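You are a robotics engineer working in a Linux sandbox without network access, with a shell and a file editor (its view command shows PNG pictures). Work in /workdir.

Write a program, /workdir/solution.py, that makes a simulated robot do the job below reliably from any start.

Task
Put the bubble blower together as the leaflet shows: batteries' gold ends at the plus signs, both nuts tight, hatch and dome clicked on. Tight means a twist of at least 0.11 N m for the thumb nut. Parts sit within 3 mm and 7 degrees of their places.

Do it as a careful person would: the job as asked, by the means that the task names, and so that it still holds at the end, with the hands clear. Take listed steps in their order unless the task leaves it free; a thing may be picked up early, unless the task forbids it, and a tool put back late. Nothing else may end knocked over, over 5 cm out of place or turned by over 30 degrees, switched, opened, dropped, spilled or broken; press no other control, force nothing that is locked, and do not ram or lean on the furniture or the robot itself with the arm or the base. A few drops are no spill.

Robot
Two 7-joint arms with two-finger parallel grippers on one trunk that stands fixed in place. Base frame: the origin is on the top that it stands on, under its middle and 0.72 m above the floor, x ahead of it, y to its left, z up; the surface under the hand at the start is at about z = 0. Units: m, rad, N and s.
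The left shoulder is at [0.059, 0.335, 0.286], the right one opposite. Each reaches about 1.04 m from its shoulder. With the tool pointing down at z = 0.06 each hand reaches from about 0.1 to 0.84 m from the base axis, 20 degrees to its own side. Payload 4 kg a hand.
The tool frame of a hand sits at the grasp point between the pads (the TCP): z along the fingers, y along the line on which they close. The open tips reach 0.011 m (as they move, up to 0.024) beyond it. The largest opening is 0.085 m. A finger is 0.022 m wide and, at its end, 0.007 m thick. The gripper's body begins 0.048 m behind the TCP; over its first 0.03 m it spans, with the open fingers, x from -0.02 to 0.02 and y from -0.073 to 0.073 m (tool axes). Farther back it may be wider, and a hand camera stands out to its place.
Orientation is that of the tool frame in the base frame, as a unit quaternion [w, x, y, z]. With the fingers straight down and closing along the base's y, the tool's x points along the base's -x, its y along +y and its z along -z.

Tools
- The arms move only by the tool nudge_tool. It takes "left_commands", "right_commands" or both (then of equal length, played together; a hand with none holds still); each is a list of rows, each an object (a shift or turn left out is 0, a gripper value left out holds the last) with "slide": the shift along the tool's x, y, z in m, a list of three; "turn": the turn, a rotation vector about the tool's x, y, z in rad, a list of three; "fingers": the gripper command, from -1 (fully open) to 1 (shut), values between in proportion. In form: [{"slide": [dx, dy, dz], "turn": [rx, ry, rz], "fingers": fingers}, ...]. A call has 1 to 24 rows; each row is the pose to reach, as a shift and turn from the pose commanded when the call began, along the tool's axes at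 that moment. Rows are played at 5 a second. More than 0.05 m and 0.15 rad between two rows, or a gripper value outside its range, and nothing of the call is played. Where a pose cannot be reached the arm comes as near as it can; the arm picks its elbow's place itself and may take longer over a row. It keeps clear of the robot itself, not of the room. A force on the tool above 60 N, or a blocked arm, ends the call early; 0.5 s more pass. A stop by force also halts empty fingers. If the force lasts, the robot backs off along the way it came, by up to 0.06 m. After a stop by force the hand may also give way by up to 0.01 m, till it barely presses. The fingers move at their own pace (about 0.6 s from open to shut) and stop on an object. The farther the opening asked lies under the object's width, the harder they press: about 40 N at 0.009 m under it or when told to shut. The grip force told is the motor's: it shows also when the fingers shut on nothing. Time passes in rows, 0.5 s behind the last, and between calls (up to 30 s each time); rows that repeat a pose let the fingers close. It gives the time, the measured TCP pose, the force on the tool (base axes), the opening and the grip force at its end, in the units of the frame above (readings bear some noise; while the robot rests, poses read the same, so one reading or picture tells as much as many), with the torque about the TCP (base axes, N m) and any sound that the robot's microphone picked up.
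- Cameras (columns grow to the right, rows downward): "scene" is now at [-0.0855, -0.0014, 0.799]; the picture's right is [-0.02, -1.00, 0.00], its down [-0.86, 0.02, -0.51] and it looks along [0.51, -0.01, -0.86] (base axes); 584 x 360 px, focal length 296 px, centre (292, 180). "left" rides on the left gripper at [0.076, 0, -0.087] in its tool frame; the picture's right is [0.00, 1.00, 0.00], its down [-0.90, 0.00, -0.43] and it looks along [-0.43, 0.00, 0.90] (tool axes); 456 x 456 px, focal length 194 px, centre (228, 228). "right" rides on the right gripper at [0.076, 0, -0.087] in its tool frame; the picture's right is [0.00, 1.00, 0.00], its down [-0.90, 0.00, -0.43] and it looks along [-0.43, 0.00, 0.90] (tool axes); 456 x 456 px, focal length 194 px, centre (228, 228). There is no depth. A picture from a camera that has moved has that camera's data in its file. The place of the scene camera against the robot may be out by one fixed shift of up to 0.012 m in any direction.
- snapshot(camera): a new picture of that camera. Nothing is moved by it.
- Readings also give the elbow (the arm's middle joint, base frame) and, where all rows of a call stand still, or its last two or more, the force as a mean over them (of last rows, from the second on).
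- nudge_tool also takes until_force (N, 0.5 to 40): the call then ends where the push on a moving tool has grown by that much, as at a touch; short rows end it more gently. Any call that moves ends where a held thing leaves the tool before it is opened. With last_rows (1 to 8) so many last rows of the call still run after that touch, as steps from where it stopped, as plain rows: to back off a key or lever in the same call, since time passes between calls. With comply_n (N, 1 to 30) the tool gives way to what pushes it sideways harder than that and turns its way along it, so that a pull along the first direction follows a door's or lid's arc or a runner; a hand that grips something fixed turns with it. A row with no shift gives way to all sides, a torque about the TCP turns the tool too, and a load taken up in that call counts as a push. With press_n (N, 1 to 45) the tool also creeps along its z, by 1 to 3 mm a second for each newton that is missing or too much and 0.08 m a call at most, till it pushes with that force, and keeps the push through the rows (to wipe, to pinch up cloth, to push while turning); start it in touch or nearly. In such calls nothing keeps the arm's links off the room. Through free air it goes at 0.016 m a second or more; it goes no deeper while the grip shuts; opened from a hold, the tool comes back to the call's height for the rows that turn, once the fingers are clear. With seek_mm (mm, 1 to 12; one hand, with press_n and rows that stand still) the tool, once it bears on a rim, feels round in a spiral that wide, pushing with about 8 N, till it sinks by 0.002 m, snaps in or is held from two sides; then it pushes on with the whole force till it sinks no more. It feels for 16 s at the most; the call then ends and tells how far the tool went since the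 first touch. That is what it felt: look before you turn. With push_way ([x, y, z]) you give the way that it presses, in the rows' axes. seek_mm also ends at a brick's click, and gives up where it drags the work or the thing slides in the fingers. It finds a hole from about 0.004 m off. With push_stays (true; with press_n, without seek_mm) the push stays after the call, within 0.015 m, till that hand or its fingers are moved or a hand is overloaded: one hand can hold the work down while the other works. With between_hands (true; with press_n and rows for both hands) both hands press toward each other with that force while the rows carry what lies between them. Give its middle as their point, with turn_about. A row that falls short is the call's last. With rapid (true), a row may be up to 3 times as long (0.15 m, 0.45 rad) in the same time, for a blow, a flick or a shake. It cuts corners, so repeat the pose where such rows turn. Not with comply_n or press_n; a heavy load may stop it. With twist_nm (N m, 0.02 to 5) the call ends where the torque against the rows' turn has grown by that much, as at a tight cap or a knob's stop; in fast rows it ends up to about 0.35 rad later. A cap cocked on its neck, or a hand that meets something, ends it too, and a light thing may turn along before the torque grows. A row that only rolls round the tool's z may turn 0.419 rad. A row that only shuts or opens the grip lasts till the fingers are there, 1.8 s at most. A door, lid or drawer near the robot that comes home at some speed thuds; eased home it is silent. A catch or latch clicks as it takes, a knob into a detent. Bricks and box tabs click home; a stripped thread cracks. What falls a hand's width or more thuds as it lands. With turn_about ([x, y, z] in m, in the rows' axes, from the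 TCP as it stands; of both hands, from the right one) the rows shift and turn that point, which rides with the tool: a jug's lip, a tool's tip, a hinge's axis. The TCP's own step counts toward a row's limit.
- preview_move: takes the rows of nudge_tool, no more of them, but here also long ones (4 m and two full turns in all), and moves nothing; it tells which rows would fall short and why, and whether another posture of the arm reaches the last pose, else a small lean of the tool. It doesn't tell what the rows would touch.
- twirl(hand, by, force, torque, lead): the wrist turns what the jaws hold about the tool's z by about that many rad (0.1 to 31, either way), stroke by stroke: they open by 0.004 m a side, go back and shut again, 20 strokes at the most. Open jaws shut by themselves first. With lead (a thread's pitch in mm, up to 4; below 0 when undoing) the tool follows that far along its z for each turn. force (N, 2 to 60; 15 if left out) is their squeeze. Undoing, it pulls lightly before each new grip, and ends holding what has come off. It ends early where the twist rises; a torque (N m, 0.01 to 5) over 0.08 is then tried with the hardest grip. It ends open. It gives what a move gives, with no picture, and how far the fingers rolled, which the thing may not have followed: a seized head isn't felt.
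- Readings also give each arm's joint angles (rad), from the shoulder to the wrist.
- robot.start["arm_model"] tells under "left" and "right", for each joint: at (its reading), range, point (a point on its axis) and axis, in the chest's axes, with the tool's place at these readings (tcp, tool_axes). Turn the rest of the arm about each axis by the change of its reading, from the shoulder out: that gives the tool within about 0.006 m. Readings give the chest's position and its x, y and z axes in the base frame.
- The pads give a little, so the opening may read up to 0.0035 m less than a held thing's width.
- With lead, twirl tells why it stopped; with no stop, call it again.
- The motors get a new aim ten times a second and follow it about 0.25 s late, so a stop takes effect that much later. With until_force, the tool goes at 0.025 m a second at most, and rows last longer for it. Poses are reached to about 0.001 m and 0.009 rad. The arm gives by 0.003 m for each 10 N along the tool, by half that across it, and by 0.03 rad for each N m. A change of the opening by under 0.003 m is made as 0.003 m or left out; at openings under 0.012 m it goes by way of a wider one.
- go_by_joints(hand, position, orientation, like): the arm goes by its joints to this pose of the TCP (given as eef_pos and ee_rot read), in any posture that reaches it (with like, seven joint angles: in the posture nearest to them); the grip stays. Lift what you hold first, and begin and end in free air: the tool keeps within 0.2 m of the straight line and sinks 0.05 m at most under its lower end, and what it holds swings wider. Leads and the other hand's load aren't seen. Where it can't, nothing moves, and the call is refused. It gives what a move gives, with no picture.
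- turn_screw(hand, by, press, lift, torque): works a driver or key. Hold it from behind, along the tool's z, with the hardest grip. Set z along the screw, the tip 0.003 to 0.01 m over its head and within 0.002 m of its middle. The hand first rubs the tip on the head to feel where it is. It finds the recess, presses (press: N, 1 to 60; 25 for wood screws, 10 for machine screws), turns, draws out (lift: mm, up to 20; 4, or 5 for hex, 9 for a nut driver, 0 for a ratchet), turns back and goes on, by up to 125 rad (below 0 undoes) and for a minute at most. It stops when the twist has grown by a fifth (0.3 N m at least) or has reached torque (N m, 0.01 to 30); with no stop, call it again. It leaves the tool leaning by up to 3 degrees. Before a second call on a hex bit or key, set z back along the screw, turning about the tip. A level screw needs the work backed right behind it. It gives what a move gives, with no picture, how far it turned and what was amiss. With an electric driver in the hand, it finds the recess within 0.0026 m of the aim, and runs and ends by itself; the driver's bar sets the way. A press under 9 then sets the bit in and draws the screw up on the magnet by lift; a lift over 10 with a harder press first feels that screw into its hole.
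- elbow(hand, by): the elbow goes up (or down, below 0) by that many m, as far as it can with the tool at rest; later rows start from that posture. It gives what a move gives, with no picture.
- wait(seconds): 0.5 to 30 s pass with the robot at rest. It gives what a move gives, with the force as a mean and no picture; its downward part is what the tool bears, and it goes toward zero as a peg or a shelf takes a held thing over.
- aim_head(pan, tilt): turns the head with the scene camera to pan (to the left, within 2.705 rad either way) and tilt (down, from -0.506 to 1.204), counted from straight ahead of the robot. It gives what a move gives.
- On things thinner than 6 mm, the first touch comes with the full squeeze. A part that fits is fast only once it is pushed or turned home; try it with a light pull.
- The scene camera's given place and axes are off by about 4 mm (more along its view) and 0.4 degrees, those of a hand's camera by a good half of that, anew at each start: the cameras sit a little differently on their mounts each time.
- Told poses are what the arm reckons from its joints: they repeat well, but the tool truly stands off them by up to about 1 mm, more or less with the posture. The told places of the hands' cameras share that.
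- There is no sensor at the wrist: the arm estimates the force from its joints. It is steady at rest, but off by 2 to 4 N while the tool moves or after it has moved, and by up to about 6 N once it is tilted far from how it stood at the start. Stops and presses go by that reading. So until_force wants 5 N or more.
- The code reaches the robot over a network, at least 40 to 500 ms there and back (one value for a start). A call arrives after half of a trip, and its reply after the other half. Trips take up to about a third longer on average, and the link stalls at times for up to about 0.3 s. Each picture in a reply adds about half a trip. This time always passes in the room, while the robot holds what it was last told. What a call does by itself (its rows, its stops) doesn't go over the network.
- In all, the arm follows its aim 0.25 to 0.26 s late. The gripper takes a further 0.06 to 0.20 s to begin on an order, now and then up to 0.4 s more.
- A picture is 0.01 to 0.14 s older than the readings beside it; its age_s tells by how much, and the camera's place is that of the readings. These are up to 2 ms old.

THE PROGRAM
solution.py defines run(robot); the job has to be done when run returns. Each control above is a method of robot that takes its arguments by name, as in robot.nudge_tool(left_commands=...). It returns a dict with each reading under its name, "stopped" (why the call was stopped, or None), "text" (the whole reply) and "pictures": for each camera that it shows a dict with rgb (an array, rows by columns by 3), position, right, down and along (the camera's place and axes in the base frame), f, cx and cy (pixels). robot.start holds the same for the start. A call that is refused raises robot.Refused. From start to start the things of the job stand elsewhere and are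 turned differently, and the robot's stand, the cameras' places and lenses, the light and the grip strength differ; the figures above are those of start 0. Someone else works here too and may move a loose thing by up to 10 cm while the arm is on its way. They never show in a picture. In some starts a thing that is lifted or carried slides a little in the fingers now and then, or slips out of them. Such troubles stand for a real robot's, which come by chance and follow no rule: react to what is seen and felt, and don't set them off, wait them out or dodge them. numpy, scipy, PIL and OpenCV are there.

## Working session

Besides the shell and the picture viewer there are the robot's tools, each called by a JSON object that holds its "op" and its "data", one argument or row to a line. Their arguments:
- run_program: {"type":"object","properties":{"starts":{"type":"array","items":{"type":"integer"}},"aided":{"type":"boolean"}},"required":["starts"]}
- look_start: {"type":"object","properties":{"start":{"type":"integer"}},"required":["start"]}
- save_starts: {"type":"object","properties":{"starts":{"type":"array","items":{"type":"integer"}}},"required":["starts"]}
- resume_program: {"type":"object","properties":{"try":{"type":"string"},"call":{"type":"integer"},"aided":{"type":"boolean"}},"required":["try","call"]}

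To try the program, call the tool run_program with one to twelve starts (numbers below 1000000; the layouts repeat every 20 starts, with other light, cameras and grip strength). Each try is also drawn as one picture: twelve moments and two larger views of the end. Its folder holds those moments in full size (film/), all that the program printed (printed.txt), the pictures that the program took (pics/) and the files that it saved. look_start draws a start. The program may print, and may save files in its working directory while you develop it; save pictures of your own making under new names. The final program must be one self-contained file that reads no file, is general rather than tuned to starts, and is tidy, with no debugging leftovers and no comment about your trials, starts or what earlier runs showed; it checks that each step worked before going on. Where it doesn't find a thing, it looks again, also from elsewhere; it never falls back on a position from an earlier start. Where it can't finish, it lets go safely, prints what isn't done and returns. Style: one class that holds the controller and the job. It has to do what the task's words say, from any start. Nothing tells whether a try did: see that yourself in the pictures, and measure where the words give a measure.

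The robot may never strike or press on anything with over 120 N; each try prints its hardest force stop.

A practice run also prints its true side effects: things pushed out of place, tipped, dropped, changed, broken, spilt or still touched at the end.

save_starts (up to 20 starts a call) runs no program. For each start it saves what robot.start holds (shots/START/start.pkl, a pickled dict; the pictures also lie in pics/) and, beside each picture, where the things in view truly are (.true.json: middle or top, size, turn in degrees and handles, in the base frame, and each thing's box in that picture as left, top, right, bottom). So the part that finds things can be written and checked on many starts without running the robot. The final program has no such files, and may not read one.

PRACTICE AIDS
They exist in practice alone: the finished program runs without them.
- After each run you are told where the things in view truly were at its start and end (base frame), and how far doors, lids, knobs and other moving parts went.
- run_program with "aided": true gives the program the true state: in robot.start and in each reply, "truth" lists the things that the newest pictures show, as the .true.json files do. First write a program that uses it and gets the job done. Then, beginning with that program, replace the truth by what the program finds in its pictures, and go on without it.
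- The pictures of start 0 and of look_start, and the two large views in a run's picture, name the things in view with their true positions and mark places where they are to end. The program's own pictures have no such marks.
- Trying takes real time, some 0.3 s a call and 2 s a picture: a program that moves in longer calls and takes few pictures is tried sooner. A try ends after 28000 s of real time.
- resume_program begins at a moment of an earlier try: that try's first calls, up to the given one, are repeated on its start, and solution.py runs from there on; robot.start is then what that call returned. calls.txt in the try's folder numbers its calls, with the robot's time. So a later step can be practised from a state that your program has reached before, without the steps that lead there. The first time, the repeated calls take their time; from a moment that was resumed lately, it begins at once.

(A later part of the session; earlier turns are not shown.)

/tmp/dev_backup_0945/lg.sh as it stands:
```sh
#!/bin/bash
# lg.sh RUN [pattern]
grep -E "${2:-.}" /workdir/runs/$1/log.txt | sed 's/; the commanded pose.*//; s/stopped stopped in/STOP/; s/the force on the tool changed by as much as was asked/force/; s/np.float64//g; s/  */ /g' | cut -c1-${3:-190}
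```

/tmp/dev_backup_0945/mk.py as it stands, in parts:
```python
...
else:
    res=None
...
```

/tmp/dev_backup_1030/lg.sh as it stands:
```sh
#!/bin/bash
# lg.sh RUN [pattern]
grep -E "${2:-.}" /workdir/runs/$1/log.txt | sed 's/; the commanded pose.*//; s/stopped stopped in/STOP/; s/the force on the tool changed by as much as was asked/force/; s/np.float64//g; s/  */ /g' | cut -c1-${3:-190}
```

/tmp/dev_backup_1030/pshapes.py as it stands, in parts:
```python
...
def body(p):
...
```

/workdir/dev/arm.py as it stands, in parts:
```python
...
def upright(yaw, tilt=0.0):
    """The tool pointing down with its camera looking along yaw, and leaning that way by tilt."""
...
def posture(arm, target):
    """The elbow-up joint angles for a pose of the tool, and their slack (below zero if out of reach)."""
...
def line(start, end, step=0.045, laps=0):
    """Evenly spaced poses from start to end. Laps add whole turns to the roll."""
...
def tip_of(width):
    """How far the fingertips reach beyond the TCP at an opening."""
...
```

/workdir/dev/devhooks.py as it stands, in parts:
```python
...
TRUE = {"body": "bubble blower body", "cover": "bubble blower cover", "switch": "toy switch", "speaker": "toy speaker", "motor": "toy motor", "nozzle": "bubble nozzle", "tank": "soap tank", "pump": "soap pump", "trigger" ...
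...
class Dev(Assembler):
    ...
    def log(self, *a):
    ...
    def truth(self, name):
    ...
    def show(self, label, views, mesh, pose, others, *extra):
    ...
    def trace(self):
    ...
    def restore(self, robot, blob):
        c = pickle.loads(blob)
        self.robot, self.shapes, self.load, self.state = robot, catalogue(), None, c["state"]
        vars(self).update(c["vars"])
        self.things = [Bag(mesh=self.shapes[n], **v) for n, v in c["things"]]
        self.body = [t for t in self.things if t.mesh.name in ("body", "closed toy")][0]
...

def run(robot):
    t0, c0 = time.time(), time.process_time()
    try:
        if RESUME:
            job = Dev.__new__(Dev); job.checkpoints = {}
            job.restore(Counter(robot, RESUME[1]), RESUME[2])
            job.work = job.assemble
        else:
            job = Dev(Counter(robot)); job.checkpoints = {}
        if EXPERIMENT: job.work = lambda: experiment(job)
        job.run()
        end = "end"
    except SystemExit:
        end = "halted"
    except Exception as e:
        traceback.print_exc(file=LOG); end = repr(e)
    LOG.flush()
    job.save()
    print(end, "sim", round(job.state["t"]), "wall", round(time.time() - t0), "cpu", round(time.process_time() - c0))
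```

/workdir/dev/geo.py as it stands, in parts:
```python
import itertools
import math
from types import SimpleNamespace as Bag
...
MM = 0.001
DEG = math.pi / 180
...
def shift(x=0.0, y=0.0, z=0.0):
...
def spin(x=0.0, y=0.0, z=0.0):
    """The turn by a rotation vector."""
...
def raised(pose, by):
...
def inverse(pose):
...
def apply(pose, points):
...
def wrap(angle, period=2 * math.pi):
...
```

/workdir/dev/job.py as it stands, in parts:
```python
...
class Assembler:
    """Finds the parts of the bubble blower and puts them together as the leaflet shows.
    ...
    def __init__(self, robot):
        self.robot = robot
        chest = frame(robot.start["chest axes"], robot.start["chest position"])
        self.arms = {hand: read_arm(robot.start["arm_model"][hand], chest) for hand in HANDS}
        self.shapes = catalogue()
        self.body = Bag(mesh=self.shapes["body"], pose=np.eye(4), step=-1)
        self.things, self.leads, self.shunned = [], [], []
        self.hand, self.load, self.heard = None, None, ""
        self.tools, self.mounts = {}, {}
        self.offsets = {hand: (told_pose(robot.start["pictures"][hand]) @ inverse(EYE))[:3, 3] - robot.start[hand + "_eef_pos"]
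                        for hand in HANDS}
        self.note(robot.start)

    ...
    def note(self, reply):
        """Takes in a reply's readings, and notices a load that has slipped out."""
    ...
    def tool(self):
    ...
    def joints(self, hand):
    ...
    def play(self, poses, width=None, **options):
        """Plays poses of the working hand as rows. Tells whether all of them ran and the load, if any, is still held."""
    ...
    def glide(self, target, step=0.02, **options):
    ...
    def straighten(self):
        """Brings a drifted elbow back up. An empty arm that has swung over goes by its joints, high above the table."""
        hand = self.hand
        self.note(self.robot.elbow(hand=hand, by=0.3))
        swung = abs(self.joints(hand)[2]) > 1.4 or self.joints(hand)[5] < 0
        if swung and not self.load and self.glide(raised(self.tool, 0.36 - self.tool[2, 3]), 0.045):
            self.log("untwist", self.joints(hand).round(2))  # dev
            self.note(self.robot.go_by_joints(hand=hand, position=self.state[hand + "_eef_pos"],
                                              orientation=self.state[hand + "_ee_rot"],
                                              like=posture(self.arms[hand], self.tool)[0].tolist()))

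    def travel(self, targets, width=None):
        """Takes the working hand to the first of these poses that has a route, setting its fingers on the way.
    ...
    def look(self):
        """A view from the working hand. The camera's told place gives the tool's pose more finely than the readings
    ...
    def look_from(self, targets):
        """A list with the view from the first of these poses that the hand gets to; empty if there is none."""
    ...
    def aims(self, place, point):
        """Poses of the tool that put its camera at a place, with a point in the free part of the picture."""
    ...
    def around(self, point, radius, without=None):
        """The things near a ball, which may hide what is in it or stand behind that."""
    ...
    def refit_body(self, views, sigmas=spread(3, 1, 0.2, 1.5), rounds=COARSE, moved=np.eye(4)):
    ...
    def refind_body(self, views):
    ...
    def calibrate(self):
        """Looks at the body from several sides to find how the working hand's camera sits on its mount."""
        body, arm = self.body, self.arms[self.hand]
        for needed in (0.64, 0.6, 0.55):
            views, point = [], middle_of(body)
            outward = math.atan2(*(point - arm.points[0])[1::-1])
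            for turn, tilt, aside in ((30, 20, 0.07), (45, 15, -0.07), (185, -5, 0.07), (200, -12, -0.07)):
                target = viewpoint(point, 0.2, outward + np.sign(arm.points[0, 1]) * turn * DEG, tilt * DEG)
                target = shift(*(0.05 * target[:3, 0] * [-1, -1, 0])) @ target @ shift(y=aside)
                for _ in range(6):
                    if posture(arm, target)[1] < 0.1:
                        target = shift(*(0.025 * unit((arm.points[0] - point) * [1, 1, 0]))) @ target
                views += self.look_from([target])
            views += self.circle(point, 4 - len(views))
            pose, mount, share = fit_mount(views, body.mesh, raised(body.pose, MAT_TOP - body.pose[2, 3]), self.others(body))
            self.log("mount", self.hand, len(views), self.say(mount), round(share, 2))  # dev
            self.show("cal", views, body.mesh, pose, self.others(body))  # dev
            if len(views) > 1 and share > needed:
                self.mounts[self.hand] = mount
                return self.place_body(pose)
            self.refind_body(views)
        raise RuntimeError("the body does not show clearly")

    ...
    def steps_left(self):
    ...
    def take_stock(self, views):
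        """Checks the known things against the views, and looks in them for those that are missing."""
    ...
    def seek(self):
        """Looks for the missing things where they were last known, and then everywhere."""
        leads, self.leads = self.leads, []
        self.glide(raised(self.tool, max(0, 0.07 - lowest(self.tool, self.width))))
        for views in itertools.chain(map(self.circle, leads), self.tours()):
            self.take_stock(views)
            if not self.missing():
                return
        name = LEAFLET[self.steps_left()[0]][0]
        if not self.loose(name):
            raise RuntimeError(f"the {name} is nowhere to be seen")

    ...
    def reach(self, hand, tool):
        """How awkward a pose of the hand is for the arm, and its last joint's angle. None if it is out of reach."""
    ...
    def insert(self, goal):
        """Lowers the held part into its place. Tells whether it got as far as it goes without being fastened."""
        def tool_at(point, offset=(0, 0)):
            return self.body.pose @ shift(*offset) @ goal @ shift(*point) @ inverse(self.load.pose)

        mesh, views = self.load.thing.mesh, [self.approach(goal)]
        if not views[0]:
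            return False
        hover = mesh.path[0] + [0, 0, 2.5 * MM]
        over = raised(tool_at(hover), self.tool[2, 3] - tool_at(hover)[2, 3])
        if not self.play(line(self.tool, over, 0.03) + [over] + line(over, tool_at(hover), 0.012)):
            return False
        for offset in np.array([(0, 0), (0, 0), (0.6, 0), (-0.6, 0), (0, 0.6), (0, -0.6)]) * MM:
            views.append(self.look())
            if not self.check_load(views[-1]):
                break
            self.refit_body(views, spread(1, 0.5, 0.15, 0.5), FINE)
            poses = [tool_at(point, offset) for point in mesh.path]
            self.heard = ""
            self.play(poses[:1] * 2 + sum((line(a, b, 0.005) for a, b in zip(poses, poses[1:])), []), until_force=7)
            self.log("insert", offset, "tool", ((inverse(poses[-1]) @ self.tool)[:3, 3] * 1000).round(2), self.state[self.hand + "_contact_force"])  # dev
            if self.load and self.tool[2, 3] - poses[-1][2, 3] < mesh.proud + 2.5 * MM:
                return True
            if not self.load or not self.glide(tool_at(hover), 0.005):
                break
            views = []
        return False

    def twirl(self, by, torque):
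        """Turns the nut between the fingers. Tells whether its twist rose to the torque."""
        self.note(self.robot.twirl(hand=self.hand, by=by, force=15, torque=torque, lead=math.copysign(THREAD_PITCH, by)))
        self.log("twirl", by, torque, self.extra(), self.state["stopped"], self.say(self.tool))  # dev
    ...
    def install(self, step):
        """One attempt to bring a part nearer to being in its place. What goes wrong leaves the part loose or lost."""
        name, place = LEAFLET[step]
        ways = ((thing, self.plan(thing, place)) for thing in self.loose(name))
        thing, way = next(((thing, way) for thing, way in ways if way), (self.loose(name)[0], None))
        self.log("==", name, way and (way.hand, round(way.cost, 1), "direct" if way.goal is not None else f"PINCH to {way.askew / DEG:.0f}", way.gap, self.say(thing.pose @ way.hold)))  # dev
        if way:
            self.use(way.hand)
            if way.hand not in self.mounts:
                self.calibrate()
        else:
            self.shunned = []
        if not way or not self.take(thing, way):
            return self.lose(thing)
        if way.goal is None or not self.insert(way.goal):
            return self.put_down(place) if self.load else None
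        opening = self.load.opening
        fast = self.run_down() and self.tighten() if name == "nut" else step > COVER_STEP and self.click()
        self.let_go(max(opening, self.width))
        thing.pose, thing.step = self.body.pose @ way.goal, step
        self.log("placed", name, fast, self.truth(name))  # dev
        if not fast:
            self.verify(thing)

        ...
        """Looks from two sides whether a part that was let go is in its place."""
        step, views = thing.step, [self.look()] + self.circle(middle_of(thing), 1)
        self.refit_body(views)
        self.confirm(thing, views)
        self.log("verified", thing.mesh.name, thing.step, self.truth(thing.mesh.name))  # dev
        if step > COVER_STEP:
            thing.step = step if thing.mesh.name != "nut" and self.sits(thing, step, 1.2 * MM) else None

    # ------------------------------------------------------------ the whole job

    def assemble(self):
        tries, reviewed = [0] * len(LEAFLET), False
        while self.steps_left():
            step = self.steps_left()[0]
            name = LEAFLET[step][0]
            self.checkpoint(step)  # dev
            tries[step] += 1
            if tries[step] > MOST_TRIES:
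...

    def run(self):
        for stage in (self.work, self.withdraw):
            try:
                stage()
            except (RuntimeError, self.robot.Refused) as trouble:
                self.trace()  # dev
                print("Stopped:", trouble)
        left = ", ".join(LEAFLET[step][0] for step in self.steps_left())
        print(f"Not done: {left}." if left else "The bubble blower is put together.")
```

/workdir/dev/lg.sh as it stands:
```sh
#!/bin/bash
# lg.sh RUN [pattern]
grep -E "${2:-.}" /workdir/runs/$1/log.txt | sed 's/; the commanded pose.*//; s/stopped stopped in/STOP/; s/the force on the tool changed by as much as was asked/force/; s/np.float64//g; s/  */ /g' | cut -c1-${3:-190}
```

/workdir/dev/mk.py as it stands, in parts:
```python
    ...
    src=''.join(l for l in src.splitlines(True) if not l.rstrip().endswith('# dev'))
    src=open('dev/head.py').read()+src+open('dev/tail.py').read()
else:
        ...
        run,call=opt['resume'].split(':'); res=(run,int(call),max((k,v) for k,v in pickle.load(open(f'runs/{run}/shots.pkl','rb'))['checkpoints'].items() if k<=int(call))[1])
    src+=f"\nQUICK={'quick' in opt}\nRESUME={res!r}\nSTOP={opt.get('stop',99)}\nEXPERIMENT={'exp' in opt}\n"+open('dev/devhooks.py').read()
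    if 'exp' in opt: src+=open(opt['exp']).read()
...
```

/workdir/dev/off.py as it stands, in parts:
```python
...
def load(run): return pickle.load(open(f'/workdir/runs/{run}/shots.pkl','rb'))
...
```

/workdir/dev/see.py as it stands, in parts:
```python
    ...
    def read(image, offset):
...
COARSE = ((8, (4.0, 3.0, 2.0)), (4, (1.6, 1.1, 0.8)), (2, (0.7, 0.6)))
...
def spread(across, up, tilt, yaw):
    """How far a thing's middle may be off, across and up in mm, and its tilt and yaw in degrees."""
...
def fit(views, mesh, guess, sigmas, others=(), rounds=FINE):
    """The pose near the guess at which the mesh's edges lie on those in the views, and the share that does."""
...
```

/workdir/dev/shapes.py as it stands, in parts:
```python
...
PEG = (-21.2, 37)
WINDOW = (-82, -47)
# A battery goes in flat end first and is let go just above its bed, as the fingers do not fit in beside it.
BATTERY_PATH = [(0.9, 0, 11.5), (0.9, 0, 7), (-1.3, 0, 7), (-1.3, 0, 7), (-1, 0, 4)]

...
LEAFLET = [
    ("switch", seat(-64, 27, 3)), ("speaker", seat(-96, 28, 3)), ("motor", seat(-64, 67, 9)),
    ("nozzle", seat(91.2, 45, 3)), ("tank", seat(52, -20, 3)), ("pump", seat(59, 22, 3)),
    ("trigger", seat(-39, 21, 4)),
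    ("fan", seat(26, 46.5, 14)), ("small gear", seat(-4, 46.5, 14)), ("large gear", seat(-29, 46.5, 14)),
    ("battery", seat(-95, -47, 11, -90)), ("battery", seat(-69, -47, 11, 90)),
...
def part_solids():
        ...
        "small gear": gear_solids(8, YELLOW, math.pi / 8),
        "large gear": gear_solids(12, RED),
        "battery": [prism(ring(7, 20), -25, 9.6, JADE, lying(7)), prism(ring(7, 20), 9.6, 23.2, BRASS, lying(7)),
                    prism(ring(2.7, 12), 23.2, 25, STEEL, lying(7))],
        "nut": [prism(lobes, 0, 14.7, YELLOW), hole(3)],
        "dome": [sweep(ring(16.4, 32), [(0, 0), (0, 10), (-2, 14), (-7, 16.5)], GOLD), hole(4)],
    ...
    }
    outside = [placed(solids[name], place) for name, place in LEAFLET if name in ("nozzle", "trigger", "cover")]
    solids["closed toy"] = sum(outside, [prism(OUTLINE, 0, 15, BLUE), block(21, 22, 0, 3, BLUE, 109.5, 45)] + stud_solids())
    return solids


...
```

```bash
cd /workdir && cat > /tmp/e_trig.py <<'EOF'

def experiment(job):
    r=job.robot; job.hand='left'
    job.body.mesh=job.shapes['closed toy']; job.things=[job.body]
    job.body.pose=B=shift(0.5417,0.0975,0.006)@spin(z=-76.2*DEG)
    job.note(r.wait(seconds=0.5))
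    def tr():
        v=job.look()
        job.log('   true', job.truth('trigger'), [t['yaw'] for t in job.last_truth if t['name']==TRUE['body']], job.state['left_contact_force'])
    job.glide(raised(job.tool,0.05))
    at=lambda x,y,z: B@shift(x*MM,y*MM,z*MM)@upright(-90*DEG)@shift(z=-tip_of(0.0))
    job.play(line(job.tool,at(-12,-28,70),0.03),0.0)
    job.glide(at(-12,-28,5),0.01,until_force=8); tr()
    for x in (-24,-27,-29,-31,-33):
        job.glide(at(x,-28,5),0.002); tr()
    job.glide(at(-20,-28,5),0.005); tr()
    raise SystemExit
EOF
python dev/mk.py dev resume=028_start214:404 exp=/tmp/e_trig.py
```

```text
2116 lines
```

{"op": "resume_program", "data": {
  "try": "028_start214",
  "call": 404,
  "aided": true
}}

```text
start 214: the program ran to its end; ended at 727 s after 17 calls; force stops 0; side effects: none; picture: runs/032_start214/film.png
truly, at the start (base frame, m): bubble blower body middle [0.544, 0.095, 0.029], turned -75.0 degrees; toy motor middle [0.526, -0.148, 0.014], turned -83.0 degrees; soap pump middle [0.372, 0.176, 0.014], turned 48.0 degrees; toy speaker middle [0.216, 0.021, 0.017], turned -59.0 degrees; soap tank middle [0.21, 0.204, 0.014], turned 101.0 degrees; toy trigger middle [0.113, 0.092, 0.019], turned -52.0 degrees; large gear middle [0.186, 0.083, 0.015], turned -154.0 degrees; small gear middle [0.272, 0.072, 0.015], turned -163.0 degrees; bubble blower cover middle [0.848, 0.137, 0.026], turned 152.0 degrees; fan wheel middle [0.33, 0.004, 0.015], turned 177.0 degrees; bubble nozzle middle [0.272, -0.173, 0.02], turned 180.0 degrees; battery middle [0.84, -0.086, 0.013], turned 180.0 degrees; toy switch middle [0.117, 0.14, 0.019], turned -11.0 degrees; battery middle [0.755, -0.086, 0.013], turned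 180.0 degrees; thumb nut middle [0.297, -0.084, 0.014], turned 39.0 degrees; thumb nut middle [0.216, -0.099, 0.014], turned -35.0 degrees
truly, at the end (base frame, m): bubble blower body middle [0.539, 0.104, 0.029], turned -79.0 degrees; toy trigger middle [0.533, 0.143, 0.023], turned -86.0 degrees; bubble blower cover middle [0.537, 0.114, 0.042], turned -80.0 degrees; battery middle [0.481, 0.161, 0.025], turned 11.0 degrees; battery middle [0.476, 0.187, 0.025], turned -170.0 degrees; thumb nut middle [0.585, 0.214, 0.05], turned 72.0 degrees; thumb nut middle [0.216, -0.099, 0.014], turned -35.0 degrees; battery hatch middle [0.143, -0.04, 0.016], turned -84.0 degrees; gold dome middle [0.659, -0.151, 0.014], turned 2.0 degrees; work board middle [0.52, -0.03, 0.004], turned 180.0 degrees; bubble blower leaflet middle [0.52, -0.305, 0.133], turned 180.0 degrees
halted sim 727 wall 48 cpu 0
```

```bash
cd /workdir; dev/lg.sh 032_start214 . 230 | grep -v "offset"; grep -h -A3 '"work board"' shots/*/pics/*scene*.true.json | head -0; python - <<'EOF'
import json,glob
for k in range(20):
    out=set()
    for f in glob.glob(f'/workdir/shots/{k}/**/*.true.json',recursive=True):
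        d=json.load(open(f)); L=d if isinstance(d,list) else d.get('things',[])
        out|={(t['name'],tuple(t['centre'])) for t in L if 'board' in t['name'] or 'leaflet' in t['name']}
    print(k,out)
EOF
```

```text
[719|409] true [([-38.8, 1.2, 17.0], 0, 3)] [-76.0] [2.9, 0.1, -0.1]
[721|411] true [([-39.8, 1.4, 17.0], -4, 3)] [-76.0] [0.1, 0.0, 0.6]
[722|413] true [([-40.8, 1.7, 17.0], -7, 3)] [-76.0] [0.6, -1.4, 1.9]
[723|415] true [([-41.8, 1.2, 17.0], -8, 3)] [-77.0] [1.1, -3.5, 2.4]
[724|417] true [([-41.6, 0.8, 17.0], -8, 2)] [-79.0] [2.6, -2.8, 1.6]
[726|419] true [([-41.4, 1.7, 17.0], -8, 2)] [-79.0] [3.6, -2.7, 1.2]
[727|421] true [([-40.4, 1.6, 17.0], -7, 2)] [-79.0] [0.3, 1.2, 0.6]
0 set()
1 set()
2 set()
3 set()
4 set()
5 set()
6 set()
7 set()
8 set()
9 set()
10 set()
11 set()
12 set()
13 set()
14 set()
15 set()
16 set()
17 set()
18 set()
19 set()
```

```bash
cd /workdir && cat > /tmp/b2.py <<'EOF'
exec(open('/workdir/dev/off.py').read())
for run in ['028_start214','026_start203','026_start219','026_start218']:
    D=load(run); out=[]
    for n,s in enumerate(D['shots']):
        T={t['name']:t for t in s['truth'] or []}
        if 'toy trigger' in T and 'bubble blower body' in T and abs(T['toy trigger']['centre'][2]-0.023)<0.002 and s['call']>300:
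            out.append((s['call'],round(wrap(T['toy trigger']['yaw']-T['bubble blower body']['yaw'],360)),T['toy trigger']['tilt']))
    print(run,' '.join(f'{a}:{b}/{c}' for a,b,c in out))
EOF
python /tmp/b2.py
```

```text
028_start214 339:0/3 347:0/3 349:0/3 419:0/3 421:0/3 476:-5/3 478:-5/3 485:-5/3 488:-5/3 490:-5/3 493:-5/3 495:-5/3 502:-5/3 505:-5/3 507:-5/3 510:-5/3 512:-5/3
026_start203 302:2/3 304:2/3 306:2/3 310:2/3 312:2/3 314:2/3 316:2/3 318:2/3 321:2/3 323:2/3 327:2/3 329:2/3 333:1/3 335:1/3 337:1/3 340:1/3 342:1/3 345:1/3 347:1/3 350:3/3 352:3/3 354:4/3 356:4/3 360:4/3 363:4/3 365:4/3 368:4/3 370:4/3 373:5/3 375:4/3 377:5/3 379:5/3 383:5/3 386:5/3 388:5/3 391:5/3 393:5/3 400:5/3 403:5/3 405:5/3 408:5/3 410:5/3
026_start219 302:0/3 304:0/3 307:0/3 309:0/3 312:0/3 314:0/3 317:1/3 319:2/3 321:3/3 323:3/3 327:3/3 330:3/3 332:3/3 335:3/3 337:3/3 340:3/3 342:3/3 344:2/3 346:2/3 350:2/3 353:2/3 355:2/3 358:2/3 360:2/3 367:2/3 370:2/3 372:2/3 375:2/3 377:2/3
026_start218 302:1/3 306:1/3 308:1/3 310:1/3 312:1/3 314:1/3 317:1/3 319:1/3 323:1/3 325:1/3 329:0/3 331:0/3 333:0/3 336:0/3 338:0/3 341:0/3 343:0/3 346:0/3 348:1/3 350:0/3 352:0/3 356:0/3 359:0/3 361:0/3 364:0/3 366:0/3 369:1/3 371:0/3 373:1/3 375:1/3 382:1/3 385:1/3 387:1/3 390:1/3 392:1/3 399:1/3 402:1/3 404:1/3 407:1/3 409:1/3
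```

```bash
cd /workdir && python - <<'EOF'
s=open('dev/shapes.py').read()
s=s.replace('if name in ("nozzle", "trigger", "cover")]','if name in ("nozzle", "cover")]')
s=s.replace('''WINDOW = (-82, -47)
''','''WINDOW = (-82, -47)
TRIGGER_END = np.array([0, -34, 8.3]) * MM  # on top of its arm, which droops a little
''')
open('dev/shapes.py','w').write(s)
s=open('dev/job.py').read()
s=s.replace('''    # ------------------------------------------------------------ the whole job
''','''    def trigger_offset(self):
        """How far the trigger's end lies to the side of its place, or None if it does not show."""
        mesh, place = self.shapes["trigger"], dict(LEAFLET)["trigger"]
        point = apply(self.body.pose @ place, TRIGGER_END)
        views = self.look_from(self.aims(point + self.body.pose[:3, :3] @ [0.02, -0.02, 0.16], point))
        if not views or not self.refit_body(views):
            self.refind_body(views)
            return None
        place = self.body.pose @ place
        pose, share = fit(views, mesh, place, spread(2, 1, 3, 5), self.around(point, mesh.radius), COARSE)
        self.show("trigger", views, mesh, pose, self.around(point, mesh.radius), share, apply(inverse(place) @ pose, TRIGGER_END).round(4), self.truth("trigger"))  # dev
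        return apply(inverse(place) @ pose, TRIGGER_END)[0] if share > 0.5 else None

    def stroke_trigger(self, offset, depth):
        """Sets the shut fingertips on the trigger's end and draws it sideways by that offset to its place."""
        place = self.body.pose @ dict(LEAFLET)["trigger"] @ shift(*TRIGGER_END) @ shift(x=5 * MM, z=tip_of(0) - depth)
        ends = [place @ upright(yaw) for yaw in (0, math.pi)]
        ends = sorted((end for end in ends if self.reach(self.hand, end)), key=lambda end: abs(self.reach(self.hand, end).roll))
        for end in ends:
            start = shift(*(offset * place[:3, 0])) @ end
            if self.travel([raised(start, 0.04)], 0.0):
                if self.glide(raised(start, 5 * MM), 0.012) and self.glide(start, 0.002, until_force=10):
                    self.log("stroke", self.state[self.hand + "_contact_force"])  # dev
                    self.glide(end, 0.001)
                self.glide(raised(self.tool, 0.045), 0.012)
                return

    def centre_trigger(self):
        """The trigger swings freely on its pin while the toy is worked on. Brings it back to the middle of its slot."""
        for depth in np.array([1.2, 1.5, 2, 2.5, 3]) * MM:
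            offset = self.trigger_offset()
            if offset is not None and abs(offset) < 2 * MM:
                return
            if offset is not None:
                self.stroke_trigger(offset, depth)
        raise RuntimeError("the trigger does not sit straight")

    # ------------------------------------------------------------ the whole job
''')
s=s.replace('''        self.take_stock(views)
        self.assemble()
''','''        self.take_stock(views)
        self.assemble()
        self.centre_trigger()
''')
open('dev/job.py','w').write(s)
s=open('dev/devhooks.py').read()
s=s.replace("job.work = job.assemble","job.work = lambda: (job.assemble(), job.centre_trigger())")
open('dev/devhooks.py','w').write(s)
EOF
cat > /tmp/e_trig.py <<'EOF'

def experiment(job):
    r=job.robot; job.hand='left'
    job.body.mesh=job.shapes['closed toy']; job.things=[job.body]
    job.body.pose=B=shift(0.5365,0.103,0.006)@spin(z=-79*DEG)
    job.note(r.wait(seconds=0.5))
    job.glide(raised(job.tool,0.05))
    job.centre_trigger()
    for o in (-3.5,3.5,-3.5):
        job.log('--- disturb',o)
        job.stroke_trigger(o*MM,1.5*MM)
        job.centre_trigger()
    raise SystemExit
EOF
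tail -2 runs/032_start214/calls.txt; python dev/mk.py dev resume=028_start214:421 exp=/tmp/e_trig.py
```

```text
420 727.0 s nudge_tool
421 727.1 s snapshot
2151 lines
```

{"op": "resume_program", "data": {
  "try": "032_start214",
  "call": 421,
  "aided": true
}}

```text
start 214: the program ran to its end; ended at 793 s after 54 calls; force stops 0; side effects: none; picture: runs/033_start214/film.png
truly, at the start (base frame, m): bubble blower body middle [0.544, 0.095, 0.029], turned -75.0 degrees; toy motor middle [0.526, -0.148, 0.014], turned -83.0 degrees; soap pump middle [0.372, 0.176, 0.014], turned 48.0 degrees; toy speaker middle [0.216, 0.021, 0.017], turned -59.0 degrees; soap tank middle [0.21, 0.204, 0.014], turned 101.0 degrees; toy trigger middle [0.113, 0.092, 0.019], turned -52.0 degrees; large gear middle [0.186, 0.083, 0.015], turned -154.0 degrees; small gear middle [0.272, 0.072, 0.015], turned -163.0 degrees; bubble blower cover middle [0.848, 0.137, 0.026], turned 152.0 degrees; fan wheel middle [0.33, 0.004, 0.015], turned 177.0 degrees; bubble nozzle middle [0.272, -0.173, 0.02], turned 180.0 degrees; battery middle [0.84, -0.086, 0.013], turned 180.0 degrees; toy switch middle [0.117, 0.14, 0.019], turned -11.0 degrees; battery middle [0.755, -0.086, 0.013], turned 180.0 degrees; thumb nut middle [0.297, -0.084, 0.014], turned 39.0 degrees; thumb nut middle [0.216, -0.099, 0.014], turned -35.0 degrees
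truly, at the end (base frame, m): bubble blower body middle [0.54, 0.103, 0.029], turned -80.0 degrees; toy trigger middle [0.534, 0.141, 0.023], turned -78.0 degrees; bubble blower cover middle [0.538, 0.114, 0.042], turned -80.0 degrees; bubble nozzle middle [0.604, 0.007, 0.024], turned -79.0 degrees; battery middle [0.481, 0.161, 0.025], turned 11.0 degrees; battery middle [0.476, 0.187, 0.025], turned -170.0 degrees; thumb nut middle [0.585, 0.214, 0.05], turned 72.0 degrees; thumb nut middle [0.216, -0.099, 0.014], turned -35.0 degrees; battery hatch middle [0.143, -0.04, 0.016], turned -84.0 degrees; gold dome middle [0.659, -0.151, 0.014], turned 2.0 degrees; work board middle [0.52, -0.03, 0.004], turned 180.0 degrees; bubble blower leaflet middle [0.52, -0.305, 0.133], turned 180.0 degrees
halted sim 792 wall 145 cpu 2
```

```bash
cd /workdir; dev/lg.sh 033_start214 . 230 | grep -v "offset"
```

```text
[730|423] elbow [ 1.11 1.03 1.25 1.66 -1.02 1.25 0.13] True
[734|426] body closed toy #0/1 [540.3 102. 6.4] yaw -79.8 tilt 0.3 0.75 [1.7 3.5 0.4] yaw -0.8 tilt 0.3
[734|426] trigger trigger #0/1 [553.9 144. 11. ] yaw -86.6 tilt 1.8 0.76 [-0.0038 -0.0341 0.0083] [([-40.4, 1.6, 17.0], -7, 2)]
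[740|429] stroke [0.7, -0.6, 3.3]
[744|433] body closed toy #1/1 [540.3 101.6 6.8] yaw -80.0 tilt 0.3 0.69 [ 0.3 -0.1 0.5] yaw -0.2 tilt 0.3
[744|433] trigger trigger #1/1 [554.2 144.4 11. ] yaw -83.0 tilt 1.4 0.78 [-0.0022 -0.0339 0.0083] [([-39.4, 1.4, 17.0], -3, 3)]
[748|436] stroke [-0.6, 0.5, 5.5]
[751|440] body closed toy #2/1 [540.3 101.1 6.9] yaw -80.1 tilt 0.4 0.71 [ 0.6 -0.1 0.1] yaw -0.1 tilt 0.2
[751|440] trigger trigger #2/1 [554.2 143.5 10.8] yaw -81.8 tilt 0.3 0.75 [-0.0014 -0.034 0.0083] [([-40.4, 1.6, 17.0], -2, 3)]
[751|440] --- disturb -3.5
[756|443] stroke [1.2, 0.0, 3.8]
[760|447] body closed toy #3/1 [540.6 101.2 7. ] yaw -80.1 tilt 0.5 0.7 [-0.1 0.3 0.1] yaw -0.0 tilt 0.1
[760|447] trigger trigger #3/1 [554.5 144.1 11. ] yaw -81.0 tilt 1.5 0.8 [-0.0011 -0.034 0.0084] [([-39.3, 2.3, 17.0], -1, 3)]
[760|447] --- disturb 3.5
[763|450] stroke [1.4, 0.7, 1.9]
[768|454] body closed toy #4/1 [540.2 100.8 7.1] yaw -80.1 tilt 0.6 0.7 [ 0.4 -0.4 0. ] yaw -0.1 tilt 0.1
[768|454] trigger trigger #4/1 [554.1 143.7 10.9] yaw -85.1 tilt 0.8 0.78 [-0.0039 -0.0339 0.0083] [([-40.4, 1.6, 17.0], -6, 3)]
[772|457] stroke [-0.3, 1.7, 2.4]
[776|461] body closed toy #5/1 [539.9 101. 6.7] yaw -80.1 tilt 0.5 0.71 [-0.2 -0.3 -0.4] yaw 0.0 tilt 0.0
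[776|461] trigger trigger #5/1 [553.9 143.6 10.7] yaw -81.0 tilt 1.3 0.76 [-0.0012 -0.034 0.0082] [([-39.3, 2.3, 17.0], -2, 3)]
[776|461] --- disturb -3.5
[781|464] stroke [-0.3, 0.1, 4.6]
[785|468] body closed toy #6/1 [540.6 101.3 7. ] yaw -80.1 tilt 0.4 0.71 [-0.2 0.7 0.3] yaw 0.0 tilt 0.1
[785|468] trigger trigger #6/1 [554.3 144.3 11. ] yaw -74.5 tilt 0.4 0.78 [ 0.0024 -0.034 0.0082] [([-37.5, 1.0, 17.0], 4, 3)]
[788|471] stroke [2.0, -0.6, 3.3]
[792|475] body closed toy #7/1 [540.4 101.2 6.9] yaw -80.1 tilt 0.5 0.7 [ 0.1 -0.2 -0.1] yaw -0.0 tilt 0.1
[792|475] trigger trigger #7/1 [554.2 144.1 10.8] yaw -78.1 tilt 0.7 0.78 [ 0.0004 -0.0341 0.0081] [([-39.5, 0.7, 17.0], 2, 3)]
```

```bash
cd /workdir && dev/lg.sh 026_start203 . 200 | grep -v offset | sed -n '/CHECKPOINT 3/,/CHECKPOINT 4/p;/CHECKPOINT 6/,/CHECKPOINT 7/p'
```

```text
[142|92] CHECKPOINT 3 nozzle cpu 61
[142|92] == nozzle ('right', 3.1, 'direct', 0.014, '[255. -29.6 42.8] yaw -170.0 tilt 1.3')
[146|94] look nozzle #37/1 [259.7 -29.3 6. ] yaw -170.1 tilt 1.3 0.04
[146|94] CHECKPOINT 3 nozzle cpu 61
[156|103] confirm hatch #39/2 [124. -63.2 6.5] yaw 49.0 tilt 1.0 0.79 0.96356887 [ 0.2 -0.6 0.5] yaw 0.5 tilt 1.0
[156|103] confirm fan #41/2 [244. 40.9 4.4] yaw 49.0 tilt 2.5 0.6 0.8256383 [ 0.5 -0.2 -1.6] yaw -0.6 tilt 2.5
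[156|103] confirm tank #41/3 [175. 62.7 5.4] yaw -63.6 tilt 0.2 0.76 0.91307205 [ 0.2 0.2 -0.6] yaw -0.4 tilt 0.2
[156|103] confirm nut #40/3 [223.1 -93.4 5.3] yaw -109.1 tilt 1.2 0.82 0.9043917 [-0.1 0.7 -0.8] yaw -1.6 tilt 1.2
[156|103] confirm small gear #40/2 [303.2 47.1 5. ] yaw 106.4 tilt 1.6 0.76 0.7469482 [ 0. -0.8 -1. ] yaw -0.9 tilt 1.6
[156|103] found nozzle #40/1 [335.9 -90.2 6. ] yaw -177.3 tilt 1.3 0.81 235 [(198, 90), (197, 90)] None err [-0.8 1.1 -0.2] true tilt 0 yaw -178.0
[156|103] CHECKPOINT 3 nozzle cpu 63
[156|103] == nozzle ('right', 2.7, 'direct', 0.014, '[331.7 -90.4 42.8] yaw -177.3 tilt 1.3')
[159|105] look nozzle #42/1 [335.1 -90.5 5. ] yaw -177.9 tilt 2.6 0.75
[162|108] near nozzle #43/2 [335.1 -90.5 4. ] yaw -178.1 tilt 2.7 0.76
[164|110] held nozzle #44/1 [334.8 -90.6 4. ] yaw -177.7 tilt 2.6 0.73
[164|110] width 0.036 0.036000000000000004 30.9 in hand [-0.4 0.2 1.5] yaw -0.1 tilt 0.4
[169|113] load nozzle #45/1 [488.5 218.3 61.3] yaw 97.4 tilt 0.4 0.76 0.3
[169|113] body body #45/1 [546.3 103.3 5.7] yaw 96.9 tilt 0.1 0.76 [-0.7 0.3 0. ] yaw -0.0 tilt 0.1
[171|115] load nozzle #46/1 [490.8 188.5 24.8] yaw 96.9 tilt 0.8 0.77 0.26
[171|115] body body #46/2 [546.3 103.6 5.7] yaw 96.9 tilt 0.1 0.75 [ 0.2 -0. 0. ] yaw 0.0 tilt 0.0
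[173|116] insert [0. 0.] tool [ 0.07 0.28 -0.14] [0.1, 1.3, 0.1]
[175|118] placed nozzle False [([105.3, 45.4, 34.0], 0, 2)]
[175|119] no route []
[175|119] elbow [ 1.1 1.14 0.75 0.76 -0.7 1.41 -2.06] True
[180|122] body body #48/2 [546.6 103.5 6.1] yaw 97.0 tilt 0.1 0.73 [-0.2 -0.3 0.4] yaw 0.1 tilt 0.1
[180|122] confirm nozzle #48/2 [490.8 187.9 9.7] yaw 97.2 tilt 0.3 0.78 0.7378617 [-0.6 0.2 0.6] yaw 0.2 tilt 0.4
[180|122] verified nozzle 3 [([105.3, 45.4, 18.0], 0, 0)]
[180|122] CHECKPOINT 4 tank cpu 64
[224|158] CHECKPOINT 6 trigger cpu 66
[224|158] == trigger ('right', 10.2, 'direct', 0.004, '[78.9 61. 43. ] yaw -146.2 tilt 0.1')
[224|158] elbow [ 0.92 1.15 0.06 0.57 -0.06 1.42 -0.77] False
[233|159] no route ['[29. 27.7 93. ] yaw -146.2 tilt 0.1', '[53.9 44.4 93. ] yaw -146.2 tilt 0.1', '[78.9 61. 93. ] yaw -146.2 tilt 0.1']
[233|159] CHECKPOINT 6 trigger cpu 81
[241|160] no route []
[241|160] no route []
[247|164] confirm hatch #64/2 [123.7 -63.1 6.4] yaw 49.0 tilt 1.1 0.78 0.960954 [-0.2 0.3 0.4] yaw 0.1 tilt 1.1
[247|164] confirm nut #64/2 [222.9 -93.4 5.1] yaw -110.5 tilt 0.5 0.81 0.8101019 [ 0.1 -0. -0.9] yaw -1.5 tilt 0.5
[247|164] found trigger #64/2 [79. 61.1 6.1] yaw 33.6 tilt 0.1 0.76 131 [(73, 91), (70, 1)] None err [-0. 0.6 -0.5] true tilt 0 yaw 34.0
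[247|164] CHECKPOINT 6 trigger cpu 84
[247|164] == trigger ('right', 4.8, 'PINCH to 0', 0.014, '[84.3 64.6 42.2] yaw -146.4 tilt 15.0')
[261|166] look trigger #65/1 [79.3 61.3 6.2] yaw 33.7 tilt 0.5 0.8
[264|169] near trigger #66/2 [79.2 61.1 5.8] yaw 33.8 tilt 0.4 0.8
[266|171] held trigger #67/1 [78.8 60.9 5.8] yaw 33.1 tilt 0.6 0.78
[266|171] width 0.0133 0.013000000000000001 31.1 in hand [-0.3 0.2 0.8] yaw 0.4 tilt 0.4
[266|171] spot [288.3 89.1 42.9] yaw 78.4 tilt 15.0 -> [289.3 95.9 6.1] yaw -101.8 tilt 0.1
[277|176] CHECKPOINT 6 trigger cpu 93
[289|182] elbow [ 0.84 0.98 -0.78 1.26 0.68 1.18 2.32] True
[294|187] confirm large gear #70/3 [411. 94.5 5. ] yaw 47.6 tilt 0.7 0.71 0.73980886 [-0.2 -0.3 -1. ] yaw 0.8 tilt 0.7
[294|187] confirm nut #70/2 [ 373.5 -103.2 5.5] yaw -53.3 tilt 1.1 0.77 0.9317343 [ 0.3 0.1 -0.5] yaw 0.2 tilt 1.1
[294|187] confirm small gear #71/3 [302.9 46.7 5.1] yaw 106.0 tilt 0.3 0.71 0.80006796 [-0.1 0.4 -1. ] yaw -0.4 tilt 0.3
[294|187] found trigger #71/4 [290.4 96.3 6.1] yaw -101.0 tilt 0.1 0.76 213 [(119, 1), (117, 89)] None err [-0. 1. -0.5] true tilt 0 yaw -101.0
[294|187] CHECKPOINT 6 trigger cpu 97
[294|187] == trigger ('right', 3.5, 'direct', 0.014, '[290.4 96.3 43. ] yaw -71.0 tilt 0.1')
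[301|189] look trigger #72/1 [290.3 97. 6.6] yaw -101.1 tilt 0.4 0.8
[304|192] near trigger #73/2 [290.3 97.1 5.8] yaw -100.8 tilt 0.5 0.81
[306|194] held trigger #74/1 [290.6 97.2 5.8] yaw -99.2 tilt 0.5 0.78
[306|194] width 0.0123 0.013000000000000001 30.7 in hand [ 0.1 -0. 1.4] yaw -1.9 tilt 0.1
[312|197] load trigger #75/1 [513.4 87.3 62.1] yaw 97.1 tilt 0.4 0.78 0.16
[312|197] body body #75/1 [547. 103.3 5.7] yaw 96.8 tilt 0.2 0.76 [-0.4 0.1 0.3] yaw 0.1 tilt 0.1
[314|199] load trigger #76/1 [531.1 61.9 34.5] yaw 96.8 tilt 0.4 0.8 0.1
[314|199] body body #76/2 [547.1 103.4 5.8] yaw 96.8 tilt 0.3 0.72 [ 0.1 -0.1 0.1] yaw 0.0 tilt 0.1
[316|200] insert [0. 0.] tool [-0.28 0.69 -0.82] [0.6, -0.8, 1.2]
[319|202] placed trigger False [([-39.2, 0.7, 42.0], 0, 1)]
[319|203] elbow [ 1.08 1.03 0.89 1.16 -0.77 1.27 -1.2 ] True
[323|206] body body #78/2 [546.5 103.6 5.5] yaw 96.6 tilt 0.2 0.74 [ 0.3 0.6 -0.2] yaw -0.1 tilt 0.1
[323|206] verified trigger 6 [([-38.1, 1.5, 17.0], 1, 3)]
[323|206] CHECKPOINT 7 fan cpu 99
```

```bash
cd /workdir && python - <<'EOF'
s=open('dev/job.py').read()
s=s.replace("        self.tools, self.mounts = {}, {}\n","        self.tools, self.mounts, self.trusted = {}, {}, set()\n")
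s=s.replace("""                self.mounts[self.hand] = mount
""","""                self.mounts[self.hand] = mount
                self.trusted.add(self.hand)
""")
s=s.replace("if way.hand not in self.mounts:","if way.hand not in self.trusted:")
s=s.replace("""                break
            views = []
        return False
""","""                break
            views = []
        else:
            self.trusted.discard(self.hand)
        return False
""")
s=s.replace("""        hand = self.hand
        self.note(self.robot.elbow(hand=hand, by=0.3))
        swung = abs(self.joints(hand)[2]) > 1.4 or self.joints(hand)[5] < 0
        if swung and not self.load and self.glide(raised(self.tool, 0.36 - self.tool[2, 3]), 0.045):
            self.log("untwist", self.joints(hand).round(2))  # dev
            self.note(self.robot.go_by_joints(hand=hand, position=self.state[hand + "_eef_pos"],
                                              orientation=self.state[hand + "_ee_rot"],
                                              like=posture(self.arms[hand], self.tool)[0].tolist()))
""","""        hand = self.hand
        with contextlib.suppress(self.robot.Refused):
            self.note(self.robot.elbow(hand=hand, by=0.3))
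            swung = abs(self.joints(hand)[2]) > 1.4 or self.joints(hand)[5] < 0
            if swung and not self.load and self.glide(raised(self.tool, 0.36 - self.tool[2, 3]), 0.045):
                self.log("untwist", self.joints(hand).round(2))  # dev
                self.note(self.robot.go_by_joints(hand=hand, position=self.state[hand + "_eef_pos"],
                                                  orientation=self.state[hand + "_ee_rot"],
                                                  like=posture(self.arms[hand], self.tool)[0].tolist()))
""")
old=s[s.index("    def run(self):"):]
new='''    def run(self):
        troubles = []
        for stage in (self.work, self.withdraw):
            try:
                stage()
            except Exception as trouble:
                self.trace()  # dev
                troubles.append(str(trouble))
        left = [f"{LEAFLET[step][0]} (step {step + 1})" for step in self.steps_left()]
        print("Not done: " + "; ".join(troubles + left) if troubles else "The bubble blower is put together.")
'''
s=s.replace(old,new)
open('dev/job.py','w').write(s)
s=open('dev/geo.py').read()
s=s.replace("import itertools\n","import contextlib\nimport itertools\n",1)
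open('dev/geo.py','w').write(s)
s=open('dev/devhooks.py').read()
s=s.replace("        vars(self).update(c[\"vars\"])\n","        vars(self).update(c[\"vars\"]); vars(self).setdefault('trusted', set(self.mounts))\n")
open('dev/devhooks.py','w').write(s)
open('dev/head.py','w').write('''"""Puts the bubble blower together as its leaflet shows.

Things are found and measured by matching meshes of them to the pictures of the hand cameras. Each part is taken,
measured again in the fingers and beside the body, put in with a force stop and checked from two sides. A part that
has been moved, has slipped out or lies askew is looked for, set upright and taken anew.
"""
''')
open('dev/tail.py','w').write('''

def run(robot):
    Assembler(robot).run()
''')
EOF
python dev/mk.py dev; grep -c SLIP runs/02[3-6]*/log.txt | tr '\n' ' '
```

```text
2144 lines
runs/023_start100/log.txt:0 runs/023_start101/log.txt:0 runs/023_start104/log.txt:0 runs/023_start107/log.txt:0 runs/023_start109/log.txt:0 runs/023_start111/log.txt:0 runs/023_start112/log.txt:0 runs/023_start114/log.txt:0 runs/023_start118/log.txt:0 runs/023_start119/log.txt:0 runs/024_start101/log.txt:0 runs/025_start104/log.txt:1 runs/025_start107/log.txt:0 runs/025_start109/log.txt:0 runs/025_start111/log.txt:0 runs/026_start201/log.txt:0 runs/026_start203/log.txt:0 runs/026_start207/log.txt:0 runs/026_start214/log.txt:0 runs/026_start218/log.txt:0 runs/026_start219/log.txt:0 
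```

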